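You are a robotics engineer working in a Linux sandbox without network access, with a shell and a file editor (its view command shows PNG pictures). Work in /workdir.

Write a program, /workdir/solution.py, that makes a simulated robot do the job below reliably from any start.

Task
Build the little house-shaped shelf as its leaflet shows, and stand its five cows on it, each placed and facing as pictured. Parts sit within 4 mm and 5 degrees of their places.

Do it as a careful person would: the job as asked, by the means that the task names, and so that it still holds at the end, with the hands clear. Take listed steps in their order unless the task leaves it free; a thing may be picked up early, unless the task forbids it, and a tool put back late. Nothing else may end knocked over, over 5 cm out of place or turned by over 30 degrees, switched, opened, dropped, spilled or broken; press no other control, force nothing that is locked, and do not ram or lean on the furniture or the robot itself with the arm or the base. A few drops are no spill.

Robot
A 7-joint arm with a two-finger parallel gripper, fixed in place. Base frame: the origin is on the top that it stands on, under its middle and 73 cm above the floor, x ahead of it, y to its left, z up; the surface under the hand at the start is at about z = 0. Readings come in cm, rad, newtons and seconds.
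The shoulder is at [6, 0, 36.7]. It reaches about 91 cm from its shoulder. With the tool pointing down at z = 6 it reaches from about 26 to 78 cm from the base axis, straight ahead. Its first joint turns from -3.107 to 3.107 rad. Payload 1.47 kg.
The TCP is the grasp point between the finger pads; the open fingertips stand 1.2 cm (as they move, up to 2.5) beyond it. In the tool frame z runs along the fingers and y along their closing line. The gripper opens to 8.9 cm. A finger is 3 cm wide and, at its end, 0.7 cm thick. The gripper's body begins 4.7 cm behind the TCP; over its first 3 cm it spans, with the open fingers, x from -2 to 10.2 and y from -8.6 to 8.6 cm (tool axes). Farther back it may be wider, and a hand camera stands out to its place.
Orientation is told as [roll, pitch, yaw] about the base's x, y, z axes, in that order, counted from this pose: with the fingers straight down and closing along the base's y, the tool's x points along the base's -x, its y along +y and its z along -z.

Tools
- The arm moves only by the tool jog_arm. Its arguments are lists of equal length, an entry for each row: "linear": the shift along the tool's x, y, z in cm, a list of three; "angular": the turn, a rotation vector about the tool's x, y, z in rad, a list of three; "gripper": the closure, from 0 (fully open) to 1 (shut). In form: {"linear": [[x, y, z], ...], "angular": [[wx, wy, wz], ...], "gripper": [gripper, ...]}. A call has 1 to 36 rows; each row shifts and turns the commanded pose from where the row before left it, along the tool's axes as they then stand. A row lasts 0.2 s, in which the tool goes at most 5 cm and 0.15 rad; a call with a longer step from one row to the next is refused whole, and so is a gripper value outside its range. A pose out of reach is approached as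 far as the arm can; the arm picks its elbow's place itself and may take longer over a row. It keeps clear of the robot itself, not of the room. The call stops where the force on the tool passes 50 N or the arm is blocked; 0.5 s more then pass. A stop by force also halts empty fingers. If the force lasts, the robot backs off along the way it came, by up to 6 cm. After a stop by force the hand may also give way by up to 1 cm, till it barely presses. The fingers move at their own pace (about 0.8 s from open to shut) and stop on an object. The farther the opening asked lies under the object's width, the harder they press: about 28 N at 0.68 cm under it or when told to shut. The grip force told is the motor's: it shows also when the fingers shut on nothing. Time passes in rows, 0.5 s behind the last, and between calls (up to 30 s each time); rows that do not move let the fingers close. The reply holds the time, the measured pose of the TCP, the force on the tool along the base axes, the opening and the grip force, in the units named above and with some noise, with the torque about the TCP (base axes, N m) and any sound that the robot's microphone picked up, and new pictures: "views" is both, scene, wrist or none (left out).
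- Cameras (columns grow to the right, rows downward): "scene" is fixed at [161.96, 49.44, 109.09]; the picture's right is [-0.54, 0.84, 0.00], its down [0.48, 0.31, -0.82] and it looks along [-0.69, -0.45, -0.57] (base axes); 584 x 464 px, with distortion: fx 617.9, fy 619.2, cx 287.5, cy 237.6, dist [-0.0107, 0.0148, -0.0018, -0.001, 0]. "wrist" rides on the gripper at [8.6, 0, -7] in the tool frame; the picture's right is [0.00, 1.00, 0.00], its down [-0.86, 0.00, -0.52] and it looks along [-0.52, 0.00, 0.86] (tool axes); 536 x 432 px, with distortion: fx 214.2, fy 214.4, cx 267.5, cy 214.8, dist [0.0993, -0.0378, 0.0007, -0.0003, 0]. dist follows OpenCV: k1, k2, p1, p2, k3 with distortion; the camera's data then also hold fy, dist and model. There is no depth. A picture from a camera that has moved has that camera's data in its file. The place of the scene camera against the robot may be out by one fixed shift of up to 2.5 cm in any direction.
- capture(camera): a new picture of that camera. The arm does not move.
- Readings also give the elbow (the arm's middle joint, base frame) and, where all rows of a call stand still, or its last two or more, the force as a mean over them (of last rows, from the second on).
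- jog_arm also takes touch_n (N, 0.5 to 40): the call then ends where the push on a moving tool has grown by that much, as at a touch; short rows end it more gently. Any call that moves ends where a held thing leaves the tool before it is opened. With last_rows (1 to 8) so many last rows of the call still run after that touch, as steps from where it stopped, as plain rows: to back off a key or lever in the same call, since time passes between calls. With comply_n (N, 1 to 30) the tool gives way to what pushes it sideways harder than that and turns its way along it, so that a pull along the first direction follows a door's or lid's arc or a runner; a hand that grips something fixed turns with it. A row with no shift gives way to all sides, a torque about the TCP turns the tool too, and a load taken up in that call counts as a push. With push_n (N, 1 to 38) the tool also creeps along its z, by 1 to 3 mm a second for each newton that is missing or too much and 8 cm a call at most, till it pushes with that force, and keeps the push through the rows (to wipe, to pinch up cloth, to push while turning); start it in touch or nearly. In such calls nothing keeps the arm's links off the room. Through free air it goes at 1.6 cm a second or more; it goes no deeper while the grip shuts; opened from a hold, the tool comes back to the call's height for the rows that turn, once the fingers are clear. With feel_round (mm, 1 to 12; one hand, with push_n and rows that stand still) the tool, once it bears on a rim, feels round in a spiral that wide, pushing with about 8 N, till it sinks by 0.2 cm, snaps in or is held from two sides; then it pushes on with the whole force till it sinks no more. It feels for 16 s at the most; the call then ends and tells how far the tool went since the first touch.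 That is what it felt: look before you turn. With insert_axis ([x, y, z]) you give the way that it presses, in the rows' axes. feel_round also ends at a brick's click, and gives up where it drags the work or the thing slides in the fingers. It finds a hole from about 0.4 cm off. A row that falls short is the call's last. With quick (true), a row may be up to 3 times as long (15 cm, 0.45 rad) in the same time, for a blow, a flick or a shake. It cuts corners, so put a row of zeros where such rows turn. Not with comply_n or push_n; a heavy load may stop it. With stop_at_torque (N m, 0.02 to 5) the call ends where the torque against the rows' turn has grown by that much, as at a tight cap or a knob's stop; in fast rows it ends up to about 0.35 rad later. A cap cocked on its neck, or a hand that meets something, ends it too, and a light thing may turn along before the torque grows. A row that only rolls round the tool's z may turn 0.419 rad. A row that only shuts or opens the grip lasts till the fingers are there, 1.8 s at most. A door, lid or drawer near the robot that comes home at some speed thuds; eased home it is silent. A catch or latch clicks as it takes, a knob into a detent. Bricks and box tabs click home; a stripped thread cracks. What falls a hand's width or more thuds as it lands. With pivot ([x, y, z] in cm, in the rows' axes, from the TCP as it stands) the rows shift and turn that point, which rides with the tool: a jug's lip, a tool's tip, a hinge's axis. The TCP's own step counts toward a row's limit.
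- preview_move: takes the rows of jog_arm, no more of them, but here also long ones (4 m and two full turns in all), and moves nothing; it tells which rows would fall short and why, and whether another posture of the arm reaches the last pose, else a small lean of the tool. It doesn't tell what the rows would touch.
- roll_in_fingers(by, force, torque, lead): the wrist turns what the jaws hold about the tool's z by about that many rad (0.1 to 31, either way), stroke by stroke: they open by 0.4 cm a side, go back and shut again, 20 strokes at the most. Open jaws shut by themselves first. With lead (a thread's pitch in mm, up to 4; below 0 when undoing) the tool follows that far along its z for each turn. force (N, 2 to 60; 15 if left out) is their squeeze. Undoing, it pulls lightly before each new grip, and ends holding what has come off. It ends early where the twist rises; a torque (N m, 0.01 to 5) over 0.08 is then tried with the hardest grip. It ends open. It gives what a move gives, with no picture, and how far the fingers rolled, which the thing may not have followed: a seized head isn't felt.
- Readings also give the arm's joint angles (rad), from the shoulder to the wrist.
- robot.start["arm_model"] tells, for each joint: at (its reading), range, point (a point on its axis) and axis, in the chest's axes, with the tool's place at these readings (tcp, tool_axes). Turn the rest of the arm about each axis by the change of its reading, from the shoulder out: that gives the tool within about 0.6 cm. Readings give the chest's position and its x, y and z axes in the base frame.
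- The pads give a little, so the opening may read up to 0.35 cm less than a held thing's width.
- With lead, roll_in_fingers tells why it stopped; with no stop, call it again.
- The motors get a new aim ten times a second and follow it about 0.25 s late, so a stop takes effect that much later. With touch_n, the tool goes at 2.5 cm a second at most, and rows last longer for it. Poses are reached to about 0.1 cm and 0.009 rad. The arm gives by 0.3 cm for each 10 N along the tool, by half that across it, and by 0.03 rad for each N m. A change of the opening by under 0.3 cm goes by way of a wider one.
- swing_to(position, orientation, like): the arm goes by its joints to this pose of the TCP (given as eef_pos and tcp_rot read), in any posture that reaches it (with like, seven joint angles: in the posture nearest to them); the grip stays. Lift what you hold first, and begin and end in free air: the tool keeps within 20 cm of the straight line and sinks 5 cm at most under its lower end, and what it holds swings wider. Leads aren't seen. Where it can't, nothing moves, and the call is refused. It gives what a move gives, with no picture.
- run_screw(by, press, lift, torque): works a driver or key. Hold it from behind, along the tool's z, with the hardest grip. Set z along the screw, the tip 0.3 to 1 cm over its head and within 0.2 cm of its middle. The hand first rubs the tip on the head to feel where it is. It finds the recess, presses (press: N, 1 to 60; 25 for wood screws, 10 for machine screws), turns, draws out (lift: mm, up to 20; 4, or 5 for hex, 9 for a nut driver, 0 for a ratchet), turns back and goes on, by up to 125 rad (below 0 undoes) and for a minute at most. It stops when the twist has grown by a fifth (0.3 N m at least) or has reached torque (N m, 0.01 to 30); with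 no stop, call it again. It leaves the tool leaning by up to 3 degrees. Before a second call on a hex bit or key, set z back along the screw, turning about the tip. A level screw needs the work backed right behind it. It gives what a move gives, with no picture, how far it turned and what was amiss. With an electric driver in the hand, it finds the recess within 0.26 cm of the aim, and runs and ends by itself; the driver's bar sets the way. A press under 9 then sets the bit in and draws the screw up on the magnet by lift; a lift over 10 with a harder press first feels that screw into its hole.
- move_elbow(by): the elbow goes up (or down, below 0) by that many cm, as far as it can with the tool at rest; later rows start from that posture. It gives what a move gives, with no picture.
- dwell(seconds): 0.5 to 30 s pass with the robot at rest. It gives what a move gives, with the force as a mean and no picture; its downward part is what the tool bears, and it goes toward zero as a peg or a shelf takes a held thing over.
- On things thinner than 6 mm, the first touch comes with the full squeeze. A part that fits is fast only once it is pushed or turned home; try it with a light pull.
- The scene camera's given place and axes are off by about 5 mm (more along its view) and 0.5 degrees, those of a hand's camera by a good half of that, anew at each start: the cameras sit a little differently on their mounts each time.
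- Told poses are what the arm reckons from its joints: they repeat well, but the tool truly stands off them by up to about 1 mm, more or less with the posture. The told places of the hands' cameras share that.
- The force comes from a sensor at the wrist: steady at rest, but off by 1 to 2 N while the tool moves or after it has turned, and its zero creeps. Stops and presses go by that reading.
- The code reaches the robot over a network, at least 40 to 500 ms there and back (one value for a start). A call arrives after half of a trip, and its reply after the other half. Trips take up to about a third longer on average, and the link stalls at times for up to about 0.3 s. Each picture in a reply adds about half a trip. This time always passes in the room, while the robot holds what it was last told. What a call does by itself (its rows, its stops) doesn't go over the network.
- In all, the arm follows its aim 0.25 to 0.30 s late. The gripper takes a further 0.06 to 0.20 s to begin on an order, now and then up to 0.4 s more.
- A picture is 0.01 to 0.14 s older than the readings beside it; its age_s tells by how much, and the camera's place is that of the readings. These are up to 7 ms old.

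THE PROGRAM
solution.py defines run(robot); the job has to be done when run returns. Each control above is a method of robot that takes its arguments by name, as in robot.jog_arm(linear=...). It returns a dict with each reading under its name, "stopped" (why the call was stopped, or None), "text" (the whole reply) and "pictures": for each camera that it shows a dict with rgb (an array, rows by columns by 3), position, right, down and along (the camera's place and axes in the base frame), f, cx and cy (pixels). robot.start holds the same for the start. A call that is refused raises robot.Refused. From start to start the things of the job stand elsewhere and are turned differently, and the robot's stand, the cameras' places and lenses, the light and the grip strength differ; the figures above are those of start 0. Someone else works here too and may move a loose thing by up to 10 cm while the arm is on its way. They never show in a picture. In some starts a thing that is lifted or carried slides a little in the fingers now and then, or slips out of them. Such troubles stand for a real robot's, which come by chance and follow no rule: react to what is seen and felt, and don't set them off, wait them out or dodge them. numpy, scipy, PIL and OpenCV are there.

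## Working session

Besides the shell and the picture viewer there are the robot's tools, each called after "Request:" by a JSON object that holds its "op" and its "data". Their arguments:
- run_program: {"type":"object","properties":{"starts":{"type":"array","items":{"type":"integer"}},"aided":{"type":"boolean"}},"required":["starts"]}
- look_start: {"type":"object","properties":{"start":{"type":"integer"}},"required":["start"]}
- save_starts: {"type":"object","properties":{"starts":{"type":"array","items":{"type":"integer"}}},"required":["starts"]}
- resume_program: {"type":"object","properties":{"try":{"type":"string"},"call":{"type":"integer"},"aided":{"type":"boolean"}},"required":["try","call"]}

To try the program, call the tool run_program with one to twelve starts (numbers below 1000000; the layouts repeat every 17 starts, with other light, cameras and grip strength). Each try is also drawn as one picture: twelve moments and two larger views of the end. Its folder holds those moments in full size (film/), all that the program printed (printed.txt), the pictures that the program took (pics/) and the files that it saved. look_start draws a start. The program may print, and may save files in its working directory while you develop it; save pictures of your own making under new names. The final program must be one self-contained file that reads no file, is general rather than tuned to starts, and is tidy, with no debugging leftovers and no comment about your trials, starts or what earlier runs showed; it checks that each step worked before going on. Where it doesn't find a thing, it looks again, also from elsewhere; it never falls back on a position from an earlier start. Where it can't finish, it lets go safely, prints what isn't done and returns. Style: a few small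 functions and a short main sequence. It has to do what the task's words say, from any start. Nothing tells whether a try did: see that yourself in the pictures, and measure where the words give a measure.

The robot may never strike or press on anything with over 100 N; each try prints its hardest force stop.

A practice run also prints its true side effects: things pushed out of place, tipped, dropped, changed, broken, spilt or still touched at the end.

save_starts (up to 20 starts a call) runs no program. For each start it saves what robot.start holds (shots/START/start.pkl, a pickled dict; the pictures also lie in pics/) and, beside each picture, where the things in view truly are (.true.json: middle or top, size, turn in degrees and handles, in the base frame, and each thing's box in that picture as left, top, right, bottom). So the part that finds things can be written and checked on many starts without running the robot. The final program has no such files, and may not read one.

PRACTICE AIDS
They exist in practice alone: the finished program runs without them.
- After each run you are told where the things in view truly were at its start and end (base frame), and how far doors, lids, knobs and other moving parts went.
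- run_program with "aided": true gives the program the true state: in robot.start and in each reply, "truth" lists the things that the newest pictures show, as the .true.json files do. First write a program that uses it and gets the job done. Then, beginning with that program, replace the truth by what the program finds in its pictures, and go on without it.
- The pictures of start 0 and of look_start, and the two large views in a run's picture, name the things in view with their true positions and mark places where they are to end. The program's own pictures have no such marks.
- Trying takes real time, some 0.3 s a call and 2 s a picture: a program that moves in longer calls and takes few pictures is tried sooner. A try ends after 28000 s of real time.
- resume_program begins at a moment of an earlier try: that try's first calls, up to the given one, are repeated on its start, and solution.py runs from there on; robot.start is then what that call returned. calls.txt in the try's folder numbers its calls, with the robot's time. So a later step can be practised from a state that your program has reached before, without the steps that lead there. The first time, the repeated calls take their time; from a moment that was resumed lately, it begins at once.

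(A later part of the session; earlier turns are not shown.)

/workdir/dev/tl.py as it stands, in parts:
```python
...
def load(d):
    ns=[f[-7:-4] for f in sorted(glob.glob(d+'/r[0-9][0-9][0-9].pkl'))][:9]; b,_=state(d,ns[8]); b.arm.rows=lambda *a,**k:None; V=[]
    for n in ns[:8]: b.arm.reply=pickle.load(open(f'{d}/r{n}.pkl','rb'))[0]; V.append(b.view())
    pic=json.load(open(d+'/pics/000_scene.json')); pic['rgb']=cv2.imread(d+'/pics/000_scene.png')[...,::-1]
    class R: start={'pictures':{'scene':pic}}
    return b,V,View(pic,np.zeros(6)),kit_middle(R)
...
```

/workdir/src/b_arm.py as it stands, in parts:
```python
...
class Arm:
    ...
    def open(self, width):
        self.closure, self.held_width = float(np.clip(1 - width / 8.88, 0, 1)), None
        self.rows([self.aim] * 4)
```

```bash
cd /workdir && cat src/c_vis.py src/d_bench.py
```

```text
# ---------------------------------------------------------------- seeing

# Log red/green, log green/blue and log brightness, each less that of the table's wood.
PALETTE = [("wood", 0, 0, 0), ("wood", 0.06, 0.09, -0.6), ("green", -0.55, -0.07, -0.2), ("green", -0.42, -0.03, -1.2),
           ("slat", -0.29, -0.35, 0), ("slat", -0.26, -0.24, -0.55),
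           ("roof", 0.65, -0.48, -1.2), ("black", -0.08, -0.15, -1), ("black", -0.15, -0.26, -0.7),
           ("white", -0.15, -0.23, 0.3), ("white", -0.1, -0.15, -0.1), ("pink", 0.11, -0.23, 0),
           ("brown", 0.23, 0.03, -0.55), ("brown", 0.19, 0.1, -0.95), ("yellow", 0.06, 0.42, 0), ("blue", -0.45, -1, -1)]
COLOUR_SCALE = np.array([[8, 12, 0], [21, -14, 0], [0, 0, 2.5]])
FAR = 200


def sample(image, pixels):
    """The image's values at fractional pixels; 0 outside."""
    at = np.float32(pixels).reshape(-1, pixels.shape[-2], 2)
    return cv2.remap(image, at, None, cv2.INTER_LINEAR).reshape(pixels.shape[:-1] + image.shape[2:])


class View:
    """A picture whose pixels are labelled by colour. The array mount corrects the camera's told place."""

    def __init__(self, picture, mount):
        self.picture, self.mount, self.told = picture, mount, np.eye(4)
        self.told[:3] = np.transpose([picture[key] for key in ("right", "down", "along", "position")])
        self.rgb = cv2.GaussianBlur(np.float32(picture["rgb"]), (0, 0), 0.7)
        tone = np.log(self.rgb + 4) @ np.float32([[1, 0, 0], [-1, 1, 1], [0, -1, 0]])
        woody = ((tone > (0.1, 0.15, 3.8)) & (tone < (0.55, 0.7, 6))).all(axis=2)
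        wood = np.median(tone[woody], axis=0) if woody.any() else np.array([0.22, 0.3, 4.9])
        green = (abs(tone - wood - (-0.55, -0.07, -0.2)) < (0.15, 0.15, 0.5)).all(axis=2)
        if green.sum() > 500:
            wood[:2] = 0.4 * wood[:2] + 0.6 * (np.median(tone[green], axis=0)[:2] + (0.57, 0.07))
        self.label = cKDTree([COLOUR_SCALE @ entry[1:] for entry in PALETTE]).query((tone - wood) @ COLOUR_SCALE.T)[1]
        self.robot = np.zeros(self.label.shape, bool)

    def local(self, points):
        return apply(inv(self.told @ screw(self.mount)), points)

    def project(self, points):
        x, y, z = np.moveaxis(self.local(points), -1, 0)
        z = np.maximum(z, np.hypot(x, y) / 1.7)
        x, y, (k1, k2, p1, p2, _) = x / z, y / z, self.picture["dist"]
        r = x * x + y * y
        gain = 1 + k1 * r + k2 * r * r + 2 * p1 * y + 2 * p2 * x
        return np.stack([(x * gain + p2 * r) * self.picture["f"] + self.picture["cx"],
                         (y * gain + p1 * r) * self.picture["fy"] + self.picture["cy"]], axis=-1)

    def coloured(self, colours):
        return np.float32([colours.get(entry[0], 0) for entry in PALETTE])[self.label]

    def silhouette(self, solids, place, rim=0):
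        mask = np.zeros(self.label.shape, np.uint8)
        for solid in solids:
            corners = apply(place, solid)
            if len(corners) < 20:
                corners = np.linspace(corners[:, None], corners, 5).reshape(-1, 3)
            corners = corners[self.local(corners)[:, 2] > 0.5]
            if len(corners):
                cv2.fillConvexPoly(mask, cv2.convexHull(np.int32(self.project(corners) * 16)), 1, shift=4)
        return cv2.dilate(mask, None, iterations=rim) > 0

    @cached_property
    def rays(self):
        lens = np.array([[self.picture["f"], 0, self.picture["cx"]], [0, self.picture["fy"], self.picture["cy"]], [0, 0, 1]])
        pixels = np.float32(np.dstack(np.indices(self.label.shape)[::-1]))
        rays = cv2.undistortPoints(pixels.reshape(-1, 1, 2), lens, np.array(self.picture["dist"], float))
        return np.dstack([rays.reshape(pixels.shape), np.ones(self.label.shape)])

    def depths(self, kind, place):
        """How far ahead a part is at each pixel."""
        depths = np.full(self.label.shape, FAR, np.float32)
        for solid, faces in zip(kind.solids, kind.faces):
            mask, faces = self.silhouette([solid], place, 1), faces @ inv(place) @ self.told @ screw(self.mount)
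            depths[mask] = np.minimum(depths[mask], (faces[:, 3] / np.maximum(-self.rays[mask] @ faces[:, :3].T, 0.01)).max(axis=1))
        return depths

    def tally(self, kind, points, limit):
        """For each point: how much it shows of a part's colour, and whether it is in sight."""
        pixels = self.project(points)
        seen = sample(limit, pixels) > np.maximum(self.local(points)[..., 2] - 0.3, 1)
        return np.array([sample(self.coloured(kind.colours), pixels) * seen, seen])

    def outline(self, solids, place):
        """Points on the outline of some solids, in their frame, and the outward normals in the picture."""
        points, ahead = [], []
        for solid in solids:
            rays = self.local(apply(place, solid))
            ring = np.array(solid)[cv2.convexHull(np.float32(rays[:, :2] / np.maximum(rays[:, 2:], 0.1)), returnPoints=False)[:, 0]]
            ring = np.vstack([ring, ring[:1]])
            way = np.r_[0, np.cumsum(norm(np.diff(ring, axis=0), axis=1))]
            for into, lead in ((points, 0), (ahead, 0.01)):
                into.extend(np.transpose([np.interp(np.arange(0.15, way[-1] - 0.02, 0.3) + lead, way, axis) for axis in ring.T]))
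        pixels = self.project(apply(place, points))
        normals = (self.project(apply(place, ahead)) - pixels)[:, ::-1] * (1, -1)
        normals /= norm(normals, axis=1)[:, None] + 1e-9
        outer = sample(np.float32(self.silhouette(solids, place)), pixels + 2 * normals) < 0.3
        return np.array(points)[outer], normals[outer]

    def edges(self, kind, place, limit, span, close):
        """Points of a part's outline and cuts that are in plain view, with the edges found within span pixels of them."""
        rings = [self.outline(solids, place) for solids in [kind.solids] + [[cut] for cut in kind.cuts]
                 if solids is kind.solids or (inv(place) @ self.told)[2, 3] > 4]
        points, normals = map(np.vstack, zip(*rings))
        on_cut = np.arange(len(points)) >= len(rings[0][0])
        across = self.project(apply(place, points))[:, None] + np.arange(-span - 2, span + 2.1, 0.25)[:, None] * normals[:, None]
        clear = sample(limit, across) > np.maximum(self.local(apply(place, points))[:, 2:] - 0.6, 1)
        seen = clear[:, 4 * span:-4 * span].all(axis=1)
        own, rgb = sample(np.float32(self.coloured(kind.colours) > 0), across) * clear, sample(self.rgb, across)
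        rise, inner, outer = rgb[:, 4:] - rgb[:, :-4], own[:, :-16], own[:, 16:]
        slope = np.where(on_cut[:, None], rise[..., 1], norm(rise, axis=2))
        slope, crest = slope[:, 6:-6], (slope == maximum_filter1d(slope, 7))[:, 6:-6]
        appeal = slope * crest * np.where(on_cut[:, None], outer * close, np.maximum(inner - outer > 0.4, 0.4 * inner * close))
        peak = appeal.argmax(axis=1)[:, None]
        weight = np.maximum(slope - 0.7 * np.take_along_axis(slope, peak, 1), 1e-9) * (abs(np.arange(slope.shape[1]) - peak) < 5)
        found = (weight[..., None] * across[:, 8:-8]).sum(axis=1) / weight.sum(axis=1)[:, None]
        found[appeal.max(axis=1) < 2] = np.nan
        return Edges(points[seen], normals[seen], found[seen], on_cut[seen], seen.mean())


Edges = namedtuple("Edges", "points normals found on_cut in_view")
Match = namedtuple("Match", "place quality in_view cuts")
RESTING, UNMOVED = (3, 3, 0.03, 0.001, 0.001, 0.5), (0.4, 0.4, 0.03, 0.001, 0.001, 0.15)
SEATED, FREE = (0.3, 0.3, 0.1, 0.02, 0.02, 0.1), (1, 1, 1, 0.3, 0.3, 0.3)


def refine(kind, guess, sights, play=RESTING, axes=None, spans=(6, 4, 2, 2), calibrate=False):
    """Fits a part's edges to some sights: pairs of a view and how far it sees at each pixel.

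    play is how far the part may plausibly be off along and about the given axes.
    """
    axes, mount = pose(*guess[:3, 3]) if axes is None else axes, sights[0][0].mount
    scale = np.r_[play, [0.3] * 3, [0.01] * 3][:12 if calibrate else 6]
    state = np.r_[np.zeros(6), mount][:len(scale)] / scale

    def misses(state):
        if calibrate:
            mount[:] = (state * scale)[6:]
        place = axes @ screw(state * scale) @ inv(axes) @ guess
        return place, np.concatenate([((view.project(apply(place, some.points)) - some.found) * some.normals).sum(axis=1)
                                      for (view, _), some in zip(sights, edges)])

    def residuals(state):
        place, miss = misses(state)
        miss = np.nan_to_num(miss) / (0.25 * span)
        return np.r_[np.sign(miss) * np.sqrt(np.log1p(miss ** 2)) * 0.4, state]

    place, vague = guess, kind.is_cow and min(view.local([guess[:3, 3]])[0, 2] for view, _ in sights) < 25
    for span in spans:
        edges = [view.edges(kind, place, limit, span + vague, span < 4) for view, limit in sights]
        state = least_squares(residuals, state, method="lm", xtol=1e-4, ftol=1e-4).x
        place, miss = misses(state)
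    met, on_cut = abs(miss) < 1.3 + 0.8 * vague, np.concatenate([some.on_cut for some in edges])
    coloured, seen = sum(view.tally(kind, apply(place, kind.probes), limit).sum(axis=1) for view, limit in sights)
    quality = agreement(np.vstack([some.normals for some in edges])[~on_cut], met[~on_cut])
    return Match(place, quality * min(1, 2 * coloured / (seen + 1)), max(some.in_view for some in edges),
                 (met[on_cut] - 0.25).sum() / (on_cut.sum() + 5))


def agreement(normals, met):
    """The share of the outline that met an edge, with most weight on the direction in which it is least."""
    share, slack = met.sum() / (len(met) + 3), 6 * np.eye(2)
    return np.linalg.eigvals(inv(normals.T @ normals + slack) @ (normals[met].T @ normals[met] + share * slack)).real.min()


def colour_share(kind, points, sights):
    """For each point, the share of the sights in which it has the part's colour."""
    coloured, seen = sum(view.tally(kind, points, limit) for view, limit in sights)
    return (coloured + 0.06) / (seen + 0.3)


def resting_guesses(kind, rest, sights, middle, radius):
    """The poses on the table around a point that best explain where the part's colour is in the pictures."""
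    body = apply(rest, kind.skin)
    cell = max(0.5, abs(body).max() / 22)
    size = int(radius / cell) + 30
    ground = np.moveaxis(np.mgrid[-size:size, -size:size] * cell, 0, -1) + middle[:2]
    cells = np.array([np.dstack([ground, np.full(ground.shape[:2], z)]) for z in np.arange(0, body[:, 2].max() + cell, cell)])
    share = colour_share(kind, cells, sights)
    i, j = np.nonzero((share.max(axis=0) > 0.5) & (norm(ground - middle[:2], axis=2) < radius))
    probes = np.random.default_rng(0).uniform(-28, 28, (20000, 2))
    gap, nearest = cKDTree(body[:, :2] / cell).query(probes, distance_upper_bound=3)

    def mean_share(chosen, yaw):
        x, y, z = np.int32(np.round(apply(pose(yaw=yaw), np.c_[probes[chosen], body[nearest[chosen], 2] / cell][:100]))).T
        return share[z, i[:, None] + x, j[:, None] + y].mean(axis=1)

    yaws, spots = np.arange(0, 360, 5), ground[i, j]
    score = np.array([mean_share(gap < 0.3, yaw) * (1 - mean_share(abs(gap - 2) < 0.8, yaw)) ** 2 for yaw in yaws])
    for _ in range(6 if len(spots) else 0):
        turn, spot = np.unravel_index(score.argmax(), score.shape)
        yield pose(*spots[spot], 0, yaws[turn]) @ rest
        score[np.ix_(np.cos(np.radians(yaws - yaws[turn])) > 0.6, norm(spots - spots[spot], axis=1) < 6 * cell)] = 0


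def free_guesses(kind, sights, middle, radius):
    """Poses at any height and tilt in which the part fills the space that has its colour, found by random climbing."""
    random, cell, size = np.random.default_rng(0), 0.4, norm(kind.probes, axis=1).mean()
    corner, n = np.r_[middle[:2] - radius - 2 * size, -2 * cell], int((2 * radius + 4 * size) / cell)
    share = colour_share(kind, np.moveaxis(np.mgrid[:n, :n, :72], 0, -1) * cell + corner, sights) ** 3
    share[..., :2] = 0
    fields = [gaussian_filter(share, blur) - 0.7 * gaussian_filter(share, 6) for blur in (2, 0.7)]
    odds = np.maximum(fields[0], 1e-3).ravel() ** 3
    shifts = np.transpose(np.unravel_index(random.choice(odds.size, 400, p=odds / odds.sum()), share.shape)) * cell
    turns, body = Rotation.random(400, random).as_matrix(), kind.probes - kind.probes.mean(axis=0)
    for field, strides in zip(fields, (np.linspace(0.4 * size, 0.4, 50), np.linspace(0.5, 0.1, 70))):
        scores = np.full(400, -1.0)
        for stride in strides:
            new_shifts = shifts + random.normal(0, stride / 2, (400, 3))
            new_turns = turns @ Rotation.from_rotvec(random.normal(0, stride / 2, (400, 3)) / (body.var(axis=0).sum() - body.var(axis=0)) ** 0.5).as_matrix()
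            new_scores = map_coordinates(field, (new_turns @ body.T + new_shifts[..., None]).swapaxes(0, 1) / cell, order=1).mean(axis=1)
            better = new_scores > scores
            shifts[better], turns[better], scores[better] = new_shifts[better], new_turns[better], new_scores[better]
    for _ in range(10):
        i = scores.argmax()
        yield screw([*shifts[i] + corner, *Rotation.from_matrix(turns[i]).as_rotvec()]) @ pose(*-kind.probes.mean(axis=0))
        scores[(norm(shifts - shifts[i], axis=1) < 2) & (norm(turns - turns[i], axis=(1, 2)) < 0.8)] = -1


def merit(match):
    return match.quality * min(1, 1.5 * match.in_view) + 0.4 * match.cuts


def best(matches):
    return max(matches, default=Match(None, 0, 0, 0), key=merit)


def search(kind, sights, middle, radius, fallen=False):
    """Matches for a part that rests on the table within radius of a point."""
    return [refine(kind, guess, sights) for rest in kind.rests[:1 if kind.is_cow and not fallen else None]
            for guess in resting_guesses(kind, rest, sights, middle, radius)]


# ---------------------------------------------------------------- the work table

CELL = 0.2
OVERHEAD = 41
SURE = 0.45
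WELL_PLACED, FAIRLY_PLACED, BARELY_PLACED = (0.27, 4), (0.33, 4.3), (0.39, 4.9)
SLAT_FOOT, SLAT_TIP = pose(-8), pose(8)


class Part:
    """A thing on the table. Once it is mounted, home is its pose on the plinth."""

    def __init__(self, kind):
        self.kind, self.place, self.home, self.astray = kind, None, None, False

    @property
    def points(self):
        return apply(self.place, self.kind.skin)


def cells(points):
    return tuple(np.moveaxis(np.clip(np.int32(points[..., :2] / CELL + 600), 0, 1199), -1, 0))


def height_map(points, margin):
    """How high some points stand over each cell of the table, widened by the margin and raised by a bit less."""
    heights = np.zeros((1200, 1200), np.float32)
    np.maximum.at(heights, cells(points), np.float32(points[:, 2] + margin - 0.45))
    return cv2.dilate(heights, cv2.getStructuringElement(cv2.MORPH_ELLIPSE, (2 * round(margin / CELL) + 1,) * 2))


def above(heights, place, body):
    """Whether all points of a body at that place stay above the height map."""
    return all((points[:, 2] > heights[cells(points)]).all() for points in (apply(place, body[::stride]) for stride in (37, 1)))
< truncated lines 266-329 >
...      postures, reached = self.arm.solve(tools[good])
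            clear = [above(heights, wrist, FOREARM) for wrist in self.arm.wrists(postures)]
            good[good] = reached & clear & self.arm.solve(up(4, tools[good]), postures)[1]
        return good

    def free_way(self, goal, hand):
        """Two postures, over the tool and over the goal, that are no higher than the things in between demand.

        If possible there is room for a held part to pivot in the fingers.
        """
        arm, lifts = self.arm, np.array([pose(z=z) for z in range(40)])
        rise, fall = arm.solve(lifts @ arm.aim, arm.joints)[0], arm.solve(lifts @ goal, arm.solve([goal])[0][0])[0]
        for margin, pivots in ((2.2, (0, 20, -20)), (0.6, [0])):
            heights = np.maximum(self.heights(margin), 20 if self.plinth.astray else 1.5)
            body = np.vstack([hand] + [apply(pose(pitch=pivot) @ self.in_hand, self.held.kind.skin[::9]) for pivot in pivots if self.held])
            for level in range(0, 56, 2):
                i, j = np.int32(np.clip([level - arm.aim[2, 3], level - goal[2, 3]], 0, 39))
                postures = np.linspace(rise[i], fall[j], 60)
                if all(above(heights, tool, body) and above(heights, wrist, FOREARM)
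                       for tool, wrist in zip(arm.forward(postures)[0], arm.wrists(postures))):
                    return postures[[0, -1]]
        raise Setback("there is no free way for the hand")

    def travel_over(self, goal, opening=None):
        """Goes up and across to above the goal."""
        arm, self.escape = self.arm, pose()
        postures = self.free_way(goal, np.vstack([hand_skin(arm.opening), hand_skin(opening or arm.opening)])[::3])
        start = arm.forward(postures)[0][0]
        if not near(arm.aim, start, 0.5, 2) and arm.line(start, 0.7):
            raise Setback(arm.reply["stopped"])
        if opening:
            arm.open(opening)
        arm.swing(*postures)

    def travel(self, goal, opening=None):
        self.travel_over(goal, opening)
        self.arm.go(goal)

    def view(self):
        arm = self.arm
        arm.rows([arm.aim], views="wrist")
        view = View(arm.reply["pictures"]["wrist"], self.mount)
        view.robot = view.silhouette(hand_solids(arm.opening)[:8], arm.tool, 4) | view.silhouette(ROBOT_PLATE, pose(), 6)
        view.robot[355:] = True
        return view

    def look_from(self, tools):
        """A picture from the first of these poses of the tool that the hand gets to."""
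        for tool in compress(tools, self.can_reach(tools, self.arm.opening, self.heights(2.8))):
            with suppress(Setback):
                self.travel(tool)
                return self.view()
        raise Setback("there is no place to look from")

    def look_at(self, point, distance, bearing, leans):
        """A picture of a point from about that far. The hand leans toward the bearing, and the camera is on its other side."""
        return self.look_from([pose(*point, bearing + turn, lean) @ pose(z=distance + back) @ DOWN
                               for back, turn, lean in product((0, 6, 14, 25), (0, 25, -25, 60, -60, 120, -120), leans)])

    def look_at_house(self, point, distance, *slants):
        """Pictures of a point in the house. A slant tells how far the hand is turned from the front, and how far it leans that way."""
        front = np.degrees(np.arctan2(*-self.plinth.place[1::-1, 1]))
        return [self.look_at(apply(self.plinth.place, [point])[0], distance, front + side, (lean, lean - 10, lean + 10)) for side, lean in slants]

    def overview(self, middle):
        """Pictures of the whole table around a point, from high above."""
        return [self.look_from([pose(6, yaw=outward(middle) + turn) @ pose(reach, 0, OVERHEAD, 180, 26) @ DOWN for reach in (42, 36)])
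                for turn in (-50, -20, 10, 40)]

    def sights(self, views, *parts):
        """Pairs each view with how far it sees past the other parts. It sees nothing where they look alike."""
        result = []
        for view in views:
            limit = np.float32(~view.robot) * FAR
            for other in set(self.parts) - set(parts):
                if other.place is not None:
                    depths = view.depths(other.kind, self.arm.tool @ self.in_hand if other is self.held else other.place)
                    alike = other.kind.colours == parts[0].kind.colours or other.kind.is_cow and parts[0].kind.is_cow
                    limit = np.minimum(limit, depths * (depths == FAR) if alike else depths)
            result.append((view, limit))
        return result

    def quarry(self, part, views):
        """A part's shape and the sights to fit it to. The plinth and the green boards on it are seen as one."""
        frame = [member for member in self.house() if part is self.plinth and member.kind.colours == PLINTH.colours]
        solids = PLINTH.solids + [apply(member.home, solid) for member in frame for solid in member.kind.solids]
        kind = Kind("house", PLINTH.colours, solids, PLINTH.rests, cuts=PLINTH.cuts[min(len(frame), 2):]) if frame else part.kind
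        return kind, self.sights(views, part, *frame)

    def is_borne(self, part, place):
        """Whether at that place the part would touch the table, a batten or another part."""
        points = apply(place, part.kind.skin[::3])
        return points[:, 2].min() < 1.6 or any(cKDTree(other.points[::3]).query(points, distance_upper_bound=1)[0].min() < 0.7
                                               for other in self.others(part, self.leaflet))

    def find(self, part, views, middle, radius, fallen=False):
        """Searches the views for a part, notes its place and tells whether it is there. A fallen part may lie on other things."""
        kind, sights = self.quarry(part, views)
        match, known = best(search(kind, sights, middle, radius, fallen)), [part.place] * (part.place is not None)
        seen = [match.place] * (match.place is not None)
        if fallen:
            others = [refine(kind, guess, sights, FREE) for guess in (*free_guesses(kind, sights, middle, radius), *known, *seen)]
            other = best(other for other in others if self.is_borne(part, other.place))
            match = other if merit(other) > merit(match) + 0.08 else match
        found = match.quality > SURE and (kind is not TOP or match.cuts >= (0 if known else 0.1))
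        if known and not fallen:
            shifted = [pose(*(place - part.place)[:2, 3]) @ part.place for place in seen if near(place, part.place, 2, 181)]
            unmoved = self.check(part, views)
            unturned = best([unmoved] + [refine(kind, guess, sights) for guess in known + shifted if unmoved.quality < 0.9])
            if merit(unturned) > min(merit(match) - 0.05, SURE if kind.is_cow else 0.7) or unmoved.quality >= 0.9 or not found:
                match, found = unturned, unturned.quality > SURE * (0.25 if kind.is_cow else 0.6)
        if found and match.in_view > 0.3:
            self.move(part, match.place)
            part.astray = False
            return True
        return False

    def check(self, part, views):
        """Fits a part that should lie close to its noted place."""
        kind, sights = self.quarry(part, views)
        return best(refine(kind, part.place, sights, UNMOVED, spans=spans) for spans in ((3, 2, 2), (6, 4, 2, 2)))

    def inspect(self, part, views):
        """Fits a part that should sit in the house. A slat may lean in its slot."""
        sights = self.sights(views, part)
        if part.kind is not SLAT:
            return refine(part.kind, part.place, sights, SEATED)
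        foot = part.place @ SLAT_FOOT
        return best(refine(SLAT, foot @ pose(pitch=lean) @ SLAT_TIP, sights, (0.2, 0.05, 0.02, 0.005, 0.05, 0.02), foot) for lean in (0, 2, -2))

    def follow_plinth(self, views):
        """The house slides easily, so each picture of it updates its place. Tells whether that worked."""
        plinth, (kind, sights) = self.plinth, self.quarry(self.plinth, views)
        match = refine(kind, plinth.place, sights, (0.1, 0.1, 0.001, 0.001, 0.001, 0.01), spans=(4, 2, 2))
        if match.quality < 0.85 and match.in_view > 0.15:
            other = best(refine(kind, plinth.place @ pose(x, y), sights) for x, y in product((-0.7, 0, 0.7), (-0.7, 0, 0.7, 1.4)))
            match = other if other.quality > max(0.7, match.quality + 0.12) and other.in_view > 0.15 else match
        if match.quality > SURE:
            self.move(plinth, match.place)
        followed = match.quality > SURE or match.in_view < 0.15
        plinth.astray = not followed and match.quality < 0.6 * SURE
        return followed

    def notice_changes(self, view):
        """Follows the loose parts near the hand that the view shows to have moved."""
        for part in self.loose():
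            if near(part.place, self.arm.tool, 25, 181):
                match = self.check(part, [view])
                if match.quality < SURE / 2 and match.in_view > 0.5:
                    self.find(part, [view], part.place[:3, 3], 12)

    def seek(self, part, middle, views=()):
        """Looks for a part from three sides of a point, and moves on to what looks most like it till it is found."""
        tried, seen = [], []
        while middle is not None and len(tried) < 5:
            close = [self.look_at(middle, 16, outward(middle) + side, (-8, 5, 20, 35)) for side in (70, 180, -70)]
            if self.find(part, [*close, *views], middle, 10, part is not self.plinth):
                return
            tried.append(middle)
            seen += close + (self.overview(tried[0]) if len(tried) == 2 else [])
            hint = best(match for match in search(*self.quarry(part, seen), tried[0], 25 * min(len(tried), 3), True)
                        if norm(match.place[:3, 3] - tried, axis=1).min() > 5 and norm(match.place[:3, 3]) < 95).place
            middle = None if hint is None else hint[:3, 3]
        raise Setback(f"the {part.kind.name} is nowhere to be seen")

    def seek_strays(self, views):
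        for part in self.loose():
            if part.astray:
                self.seek(part, part.place[:3, 3], views)
                self.is_home(part, WELL_PLACED)

    def take_stock(self):
        """Checks the house from the front, and finds the parts that have gone astray. Returns the mounted parts that need a nudge."""
        views, askew = self.look_at_house((0, 0, 9), 18, (160, -35), (200, -25)), []
        if not self.follow_plinth(views) and not self.find(self.plinth, views, self.plinth.place[:3, 3], 20):
            self.seek(self.plinth, self.plinth.place[:3, 3], views)
        self.seek_strays(views)
        laden = any(part.kind is BROWN for part in self.house())
        for part in self.house():
            match = self.inspect(part, views)
            if part.kind is SHELF and match.quality > SURE and offset(part.place, match.place)[0][1] < (-0.33 if laden else -0.2):
                askew.append(part)
            elif match.in_view > 0.4 and not (match.quality > SURE / 2 and near(match.place, part.place, 0.6, 10)):
                part.home, part.astray = None, True
            elif part.kind is SLAT and match.in_view > 0.3 and not near(match.place @ SLAT_TIP, part.place @ SLAT_TIP, 0.45, 5):
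                askew.append(part)
        self.seek_strays(views)
        return askew[::-1]


def kit_middle(robot):
    """Where the fixed camera shows the green parts."""
    scene = View(robot.start["pictures"]["scene"], np.zeros(6))
    ground = np.array(box(range(-85, 86), range(-85, 86), [1]))
    green = ground[(sample(scene.coloured(PLINTH.colours), scene.project(ground)) > 0.9) & (norm(ground, axis=1) < 85)]
    return np.median(green, axis=0) if len(green) > 50 else np.array(robot.start["eef_pos"])


def bare_table(bench, views):
    """Points of the table, between the robot and the kit's outermost parts, where no foreign thing lies."""
    frame = bench.leaflet.place
    kit = apply(inv(frame), np.vstack([part.points for part in bench.loose()]))
    front = min(kit[:, 0].min(), inv(frame)[0, 3])
    points = apply(frame, box(np.arange(front, kit[:, 0].max()), np.arange(kit[:, 1].min(), kit[:, 1].max()), [0]))
    foreign = Kind("foreign thing", {"roof": 1, "blue": 1, "black": 1, "green": 1}, [], [])
    return points[colour_share(foreign, points, bench.sights(views, Part(foreign))) < 0.5, :2]


def find_leaflet(bench, views, middle):
    """Finds the white sheet with green print, and with it the wall behind. A second look shows it whole."""
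    leaflet = bench.leaflet

    def is_printed(match):
        green, seen = sum(view.tally(PLINTH, apply(match.place, LEAFLET.skin[::20]), limit).sum(axis=1) for view, limit in sights)
        return green > 0.015 * seen

    for last in (False, True):
        sights = bench.sights(views, leaflet)
        matches = search(LEAFLET, sights, middle, 50)
        leaflet.place = best(list(filter(is_printed, matches)) or matches).place
        if leaflet.place is None:
            raise Setback("the leaflet is nowhere to be seen")
        if not last:
            views = [*views, bench.look_from([leaflet.place @ pose(-gap, side, OVERHEAD, 180, 40) @ DOWN
                                              for side, gap in product((0, 10, -10), (27, 35, 20))])]
    bench.fixtures = np.vstack([bench.fixtures, apply(leaflet.place, skin(WALL, 0.5))])


def survey(bench):
    """Finds the plinth, calibrates the hand camera on it, and finds everything else."""
    arm, plinth, middle = bench.arm, bench.plinth, kit_middle(bench.arm.robot)
    arm.line(up(OVERHEAD - arm.aim[2, 3], arm.aim), 3)
    views = bench.overview(middle)
    find_leaflet(bench, views, middle)
    sights = bench.sights(views, plinth)
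    if (guess := best(search(PLINTH, sights, middle, 50))).quality > SURE / 3:
        refine(PLINTH, guess.place, sights, calibrate=True)
    if not bench.find(plinth, views, middle, 50):
        bench.seek(plinth, middle)
    for side, distance, lean in ((80, 18, 35), (160, 14, 0), (230, 14, 30), (310, 18, 5)):
        views.append(bench.look_at(plinth.place[:3, 3], distance, outward(middle) + side, (lean, 15)))
    sights = bench.sights(views, plinth)
    plinth.place = refine(PLINTH, plinth.place, sights, calibrate=True).place
    plinth.place = best(refine(PLINTH, plinth.place @ pose(yaw=yaw), sights) for yaw in (0, 180)).place
    for part in bench.parts[2:]:
        if not bench.find(part, views, plinth.place[:3, 3], 60):
            bench.seek(part, plinth.place[:3, 3])
    bench.racks = [(part.kind, part.place) for part in bench.parts if part.kind in (SIDE, SLAT)]
    battens = np.vstack([apply(place, BATTENS) for kind, place in bench.racks if kind is SIDE])
    bench.battens = height_map(battens - (0, 0, 0.7), 0.4)
    bench.bare = cKDTree(bare_table(bench, views[:4]))
```

```bash
cd /workdir && cat runs/024_start45/printed.txt | tail -5; tail -5 runs/024_start45/log.txt | cut -c1-300; cat dev/tl.py; cat dev/ov.py | head -50
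```

```text
Not done: the brown cow is not in its place.
Not done: the white cow is not in its place.
Not done: the top board is not in its place.
Not done: the yellow cow is not in its place.
Not done: the roof is not in its place.
# leaflet search offline
import sys,time; A=sys.argv[1:]; __name__='x'
exec(open('dev/ov.py').read())
import json
def load(d):
    ns=[f[-7:-4] for f in sorted(glob.glob(d+'/r[0-9][0-9][0-9].pkl'))][:9]; b,_=state(d,ns[8]); b.arm.rows=lambda *a,**k:None; V=[]
    for n in ns[:8]: b.arm.reply=pickle.load(open(f'{d}/r{n}.pkl','rb'))[0]; V.append(b.view())
    pic=json.load(open(d+'/pics/000_scene.json')); pic['rgb']=cv2.imread(d+'/pics/000_scene.png')[...,::-1]
    class R: start={'pictures':{'scene':pic}}
    return b,V,View(pic,np.zeros(6)),kit_middle(R)
sh=lambda m:'(%.1f %.1f %.0f q%.2f v%.2f)'%(*m.place[:2,3],np.degrees(np.arctan2(m.place[1,0],m.place[0,0])),m.quality,m.in_view)
for d in A:
    b,V,sc,mid=load(d); keep=b.mount.copy(); b.mount[:]=0
    for p in b.parts: p.place=None
    print(d[5:],*[sh(m) for m in sorted(search(*b.quarry(b.leaflet,V[:4]),mid,50),key=merit)[::-1][:3]])
    print('   +scene',*[sh(m) for m in sorted(search(*b.quarry(b.leaflet,V[:4]+[sc]),mid,50),key=merit)[::-1][:3]],flush=True)
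# usage: ov.py out.png dir:n dir:n ...   overlay of the believed outlines
import sys,pickle,glob
exec(''.join(open(f).read() for f in sorted(glob.glob('src/[a-e]_*.py'))))
def state(d,n):
    r,pl,mount,held,inh,names=pickle.load(open(f'{d}/r{int(n):03d}.pkl','rb'))[:6]
    class R: start=pickle.load(open('shots/0/start.pkl','rb'))
    b=Bench(R); b.mount[:]=mount
    if 'eef_pos' in r: b.arm.reply=r; b.arm.aim=b.arm.tool
    K={p.kind.name:p.kind for p in b.parts}
    for p,nm in zip(b.parts,names): p.kind=K[nm]
    for p,(pl_,h) in zip(b.parts,pl): p.place,p.home=pl_,h
    if held is not None: b.held,b.in_hand=b.parts[held],inh
    return b,r
def draw(b,r,S=1.5,lines=True):
    cam='wrist' if 'wrist' in r['pictures'] else 'scene'
    v=View(r['pictures'][cam],b.mount*(cam=='wrist')); im=cv2.resize(r['pictures'][cam]['rgb'][...,::-1],None,fx=S,fy=S,interpolation=cv2.INTER_CUBIC)
    im=np.uint8(255*(im/255)**.75)
    for p in b.parts if lines else []:
        if p.place is None or p.kind is LEAFLET: continue
        pl=b.arm.tool@b.in_hand if p is b.held else p.place
        try: pts,_=v.outline(p.kind.solids,pl)
        except Exception: continue
        for u in (v.project(apply(pl,pts))+.5)*S-.5:
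            if abs(u).max()<3000: cv2.circle(im,tuple(np.int32(np.round(u))),1,(0,0,255) if p is b.held else (0,255,255),-1)
    return im
if __name__=='__main__':
    ims=[]
    for a in sys.argv[2:]:
        d,ns=a.split(':')
        for n in ns.split(','):
            b,r=state('runs/'+d.replace('s','_start'),n.strip('-')); im=draw(b,r,1.2,'-' not in n)[:450]; cv2.putText(im,d+':'+n,(5,20),0,.6,(255,255,255),2); ims.append(im)
    ims=[cv2.resize(i,(643,450)) for i in ims]; c=2 if len(ims)<5 else 3
    while len(ims)%c: ims.append(ims[0]*0)
    cv2.imwrite(sys.argv[1],np.vstack([np.hstack(ims[i:i+c]) for i in range(0,len(ims),c)]))
```

```bash
cd /workdir && sed -n 33,100p src/d_bench.py; cat runs/024_start45/printed.txt | head -3; cat runs/024_start45/log.txt | cut -c1-250 | tail -30; ls runs/024_start45
```

```text
    """Whether all points of a body at that place stay above the height map."""
    return all((points[:, 2] > heights[cells(points)]).all() for points in (apply(place, body[::stride]) for stride in (37, 1)))


def way_out(tool, height):
    """The shift that raises the tool by that height without moving it across its pads."""
    way = (0, 0, 1) - tool[2, 1] * tool[:3, 1]
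    return pose(*way * height / max(way[2], 0.3))


def outward(point):
    """The direction, in degrees, from the shoulder to a point."""
    return np.degrees(np.arctan2(point[1], point[0] - 6))


class Bench:
    """Keeps track of where the parts are, and moves the hand among them."""

    def __init__(self, robot):
        self.arm, self.mount = Arm(robot), np.zeros(6)
        self.parts = [Part(kind) for kind in (PLINTH, LEAFLET, ROOF, SIDE, SIDE, TOP, SHELF, SLAT, SLAT, SLAT,
                                              YELLOW, PINK, BROWN, WHITE, BLACK)]
        self.plinth, self.leaflet = self.parts[:2]
        self.fixtures, self.racks, self.battens, self.bare = skin(ROBOT_PLATE + ROBOT_POLE, 0.4), [], 0, None
        self.held, self.grasp, self.in_hand, self.escape = None, None, None, pose()

    def others(self, *left_out):
        return [part for part in self.parts if part.place is not None and part not in (self.held, *left_out)]

    def house(self):
        return [part for part in self.parts if part.home is not None]

    def loose(self):
        return [part for part in self.others(self.plinth, self.leaflet) if part.home is None]

    def undone(self):
        return [step for step in STEPS if not any(part.home is step.homes[0] for part in self.parts)]

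    def move(self, part, place):
        """Notes a part's new place. Boards that look alike from both faces count as face up."""
        part.place = place @ OVER if part.kind in (SLAT, SHELF, TOP) and place[2, 2] < 0 else place
        for member in self.house() if part is self.plinth else ():
            member.place = place @ member.home

    def is_home(self, part, tolerance):
        """Counts the part as mounted if it is that close to where a step wants it. A slat is judged by its foot."""
        spot = SLAT_FOOT if part.kind is SLAT else pose()
        for step in self.undone():
            if step.kind is part.kind and any(near(self.plinth.place @ home @ spot, part.place @ spot, *tolerance) for home in step.homes):
                part.place, part.home, part.astray = self.plinth.place @ step.homes[0], step.homes[0], False
        return part.home is not None

    def things(self, left_out):
        """Points all over the fixtures and the parts."""
        return np.vstack([self.fixtures] + [part.points for part in self.others(*left_out)])

    def heights(self, margin, left_out=()):
        return np.maximum(self.battens, height_map(self.things(left_out), margin))

    def can_reach(self, tools, openings, heights):
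        """Which poses of the tool are clear of everything and in reach, also from a little above."""
        tools, openings = np.array(tools), np.broadcast_to(openings, len(tools))
        good = np.array([tool[2, 2] < 0.2 and above(heights, tool, hand) and above(heights, way_out(tool, 4) @ tool, hand[::3])
                         for tool, hand in zip(tools, map(hand_skin, openings))], bool)
        if good.any():
            postures, reached = self.arm.solve(tools[good])
            clear = [above(heights, wrist, FOREARM) for wrist in self.arm.wrists(postures)]
            good[good] = reached & clear & self.arm.solve(up(4, tools[good]), postures)[1]
    #50 jog 1 views=wrist t121 (45.35 14.73 40.96) F(-0.5 0.6 0.4) w 8.89 0.1 q(0.4 -0.5 0.0 2.5 0.0 0.8 -0.0)  
    #51 swi 0  t123 (32.74 32.40 41.01) F(-0.2 0.2 0.6) w 8.89 0.1 q(0.9 -0.5 0.0 2.5 0.0 0.8 -0.0)  
    #52 jog 1 views=wrist t125 (32.75 32.40 41.01) F(-0.6 0.5 0.4) w 8.89 0.0 q(0.9 -0.5 0.0 2.5 0.0 0.8 -0.0)  
    #53 swi 0  t127 (12.85 41.39 40.98) F(-0.1 0.2 0.8) w 8.89 0.0 q(1.4 -0.5 0.0 2.5 0.0 0.8 -0.0)  
    #54 jog 1 views=wrist t128 (12.90 41.38 40.98) F(-0.4 0.2 0.6) w 8.89 0.2 q(1.4 -0.5 0.0 2.5 0.0 0.8 -0.0)  
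    #55 swi 0  t133 (35.79 32.29 28.98) F(-0.4 0.5 0.7) w 8.89 0.1 q(0.8 -0.2 0.0 2.5 0.1 0.7 0.8)  
    #56 swi 0  t135 (47.13 9.69 16.32) F(-0.2 0.0 0.2) w 8.89 0.2 q(0.2 0.1 0.0 2.4 0.3 0.6 1.6)  
    #57 jog 1 views=wrist t136 (47.12 9.69 16.34) F(-0.6 0.1 0.4) w 8.89 0.0 q(0.2 0.1 0.0 2.4 0.3 0.6 1.6)  
    #58 swi 0  t138 (48.29 11.44 16.32) F(-0.6 0.4 0.0) w 8.89 0.0 q(0.2 0.2 0.0 2.3 0.1 0.7 0.8)  
    #59 swi 0  t140 (49.44 12.50 16.30) F(-0.5 0.2 0.5) w 8.89 0.0 q(0.2 0.3 0.0 2.2 -0.0 0.8 0.0)  
    #60 jog 1 views=wrist t141 (49.44 12.49 16.32) F(-0.6 0.2 0.3) w 8.89 0.0 q(0.2 0.3 0.0 2.2 -0.0 0.8 0.0)  
    #61 swi 0  t143 (47.88 12.76 16.30) F(-0.5 0.8 0.4) w 8.89 0.1 q(0.2 0.2 0.1 2.3 -0.2 0.7 -0.8)  
    #62 swi 0  t145 (46.01 13.71 16.34) F(-0.3 0.7 0.1) w 8.89 0.1 q(0.3 0.1 0.1 2.4 -0.3 0.6 -1.6)  
    #63 jog 1 views=wrist t146 (46.05 13.69 16.33) F(-0.2 0.3 0.5) w 8.89 0.0 q(0.3 0.1 0.1 2.4 -0.3 0.6 -1.6)  
  find#63 top bo False FALLEN False False [([-1.3, 28.0, 0.5], 90.0, 0)]
Setback: the top board is nowhere to be seen
    #64 jog 1 views=wrist t152 (46.05 13.69 16.33) F(-0.4 0.1 0.3) w 8.89 0.1 q(0.3 0.1 0.1 2.4 -0.3 0.6 -1.6)  
Not done: the side board is not in its place.
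Not done: the side board is not in its place.
Not done: the black cow is not in its place.
Not done: the pink cow is not in its place.
Not done: the shelf board is not in its place.
Not done: the slat is not in its place.
Not done: the slat is not in its place.
Not done: the slat is not in its place.
Not done: the brown cow is not in its place.
Not done: the white cow is not in its place.
Not done: the top board is not in its place.
Not done: the yellow cow is not in its place.
Not done: the roof is not in its place.
calls.txt
film
film.png
log.txt
pics
printed.txt
r004.pkl
r006.pkl
r008.pkl
r010.pkl
r012.pkl
r015.pkl
r018.pkl
r022.pkl
r024.pkl
r029.pkl
r032.pkl
r035.pkl
r039.pkl
r042.pkl
r045.pkl
r048.pkl
r050.pkl
r052.pkl
r054.pkl
r057.pkl
r060.pkl
r063.pkl
r064.pkl
solution.py
```

```bash
cd /workdir && grep -v "^    #" runs/024_start45/log.txt | cut -c1-200 | head -20; rm -f v/a.png; python - <<'E'
import cv2,pickle,numpy as np
ims=[]
for n in (4,6,8,10,12,15):
    r=pickle.load(open(f'runs/024_start45/r{n:03d}.pkl','rb'))[0]
    ims.append(r['pictures']['wrist']['rgb'][...,::-1])
cv2.imwrite('v/a.png',np.vstack([np.hstack(ims[:3]),np.hstack(ims[3:])]))
E
```

```text
      TRUE green plinth (40.2 29.3 1.1) 0.0 0
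  find#24 top bo False  False False [([-1.3, 28.0, 0.5], 90.0, 0)]
  find#35 top bo False FALLEN False False [([-1.3, 28.0, 0.5], 90.0, 0)]
  find#45 top bo False FALLEN False False [([-1.3, 28.0, 0.5], 90.0, 0)]
  find#63 top bo False FALLEN False False [([-1.3, 28.0, 0.5], 90.0, 0)]
Setback: the top board is nowhere to be seen
Not done: the side board is not in its place.
Not done: the side board is not in its place.
Not done: the black cow is not in its place.
Not done: the pink cow is not in its place.
Not done: the shelf board is not in its place.
Not done: the slat is not in its place.
Not done: the slat is not in its place.
Not done: the slat is not in its place.
Not done: the brown cow is not in its place.
Not done: the white cow is not in its place.
Not done: the top board is not in its place.
Not done: the yellow cow is not in its place.
Not done: the roof is not in its place.
```

View /workdir/v/a.png

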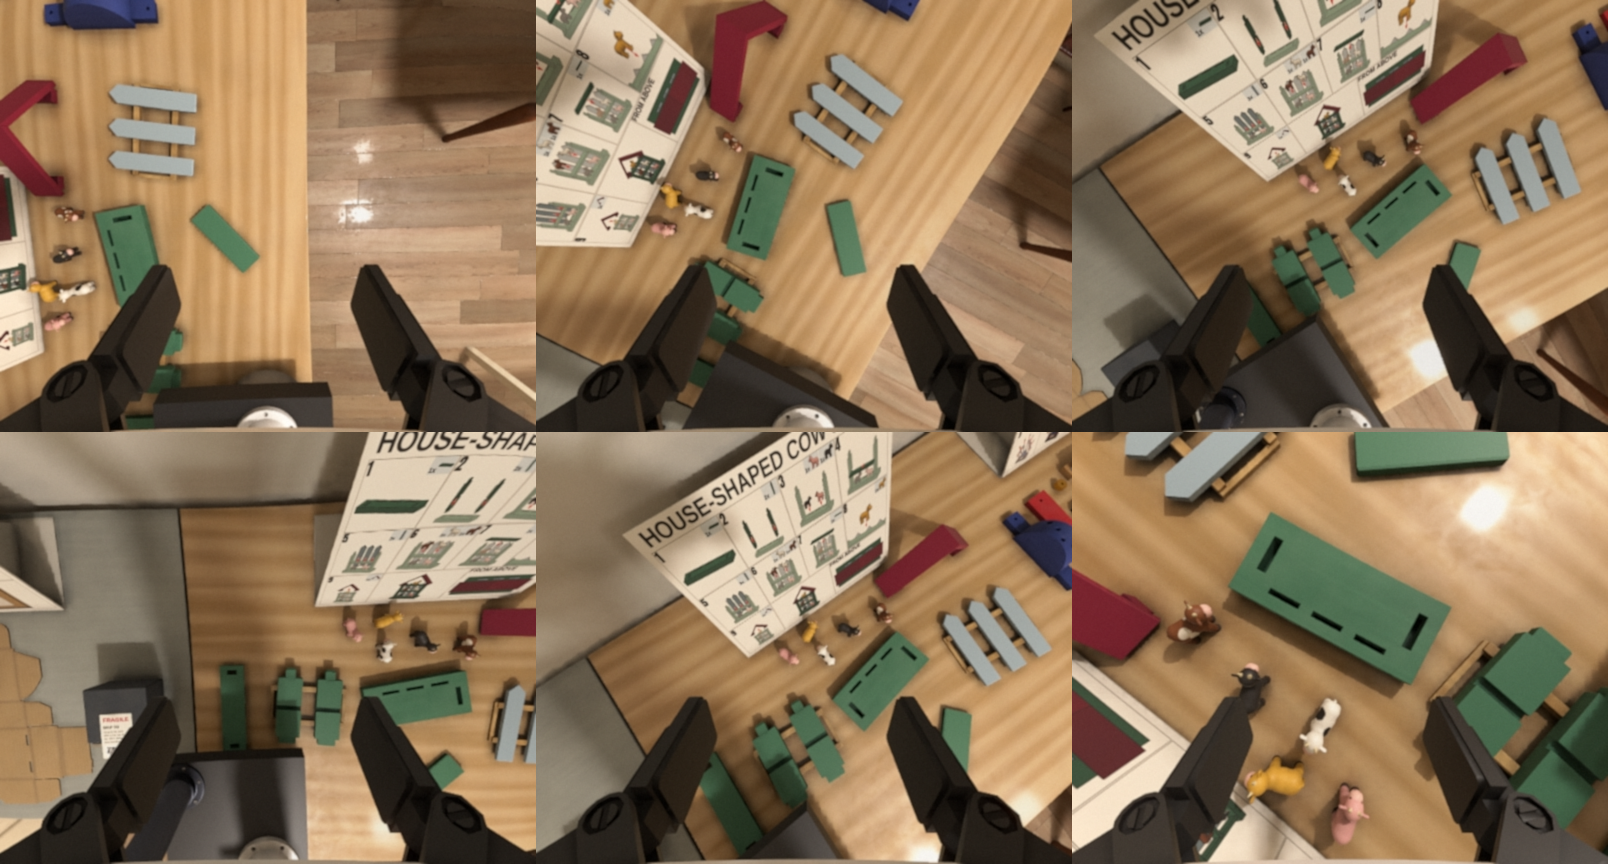

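```bash
cd /workdir && rm -f v/a.png; python - <<'E'
import cv2,pickle,numpy as np,glob
rows=[]
for s in (84,52,97,63):
    ims=[]
    for f in sorted(glob.glob(f'runs/024_start{s}/r*.pkl'))[:5]:
        r=pickle.load(open(f,'rb'))[0]
        ims.append(cv2.resize(r['pictures']['wrist']['rgb'][...,::-1],None,fx=.7,fy=.7,interpolation=cv2.INTER_AREA))
    rows.append(np.hstack(ims))
cv2.imwrite('v/a.png',np.vstack(rows))
E
```

```text
(no output)
```

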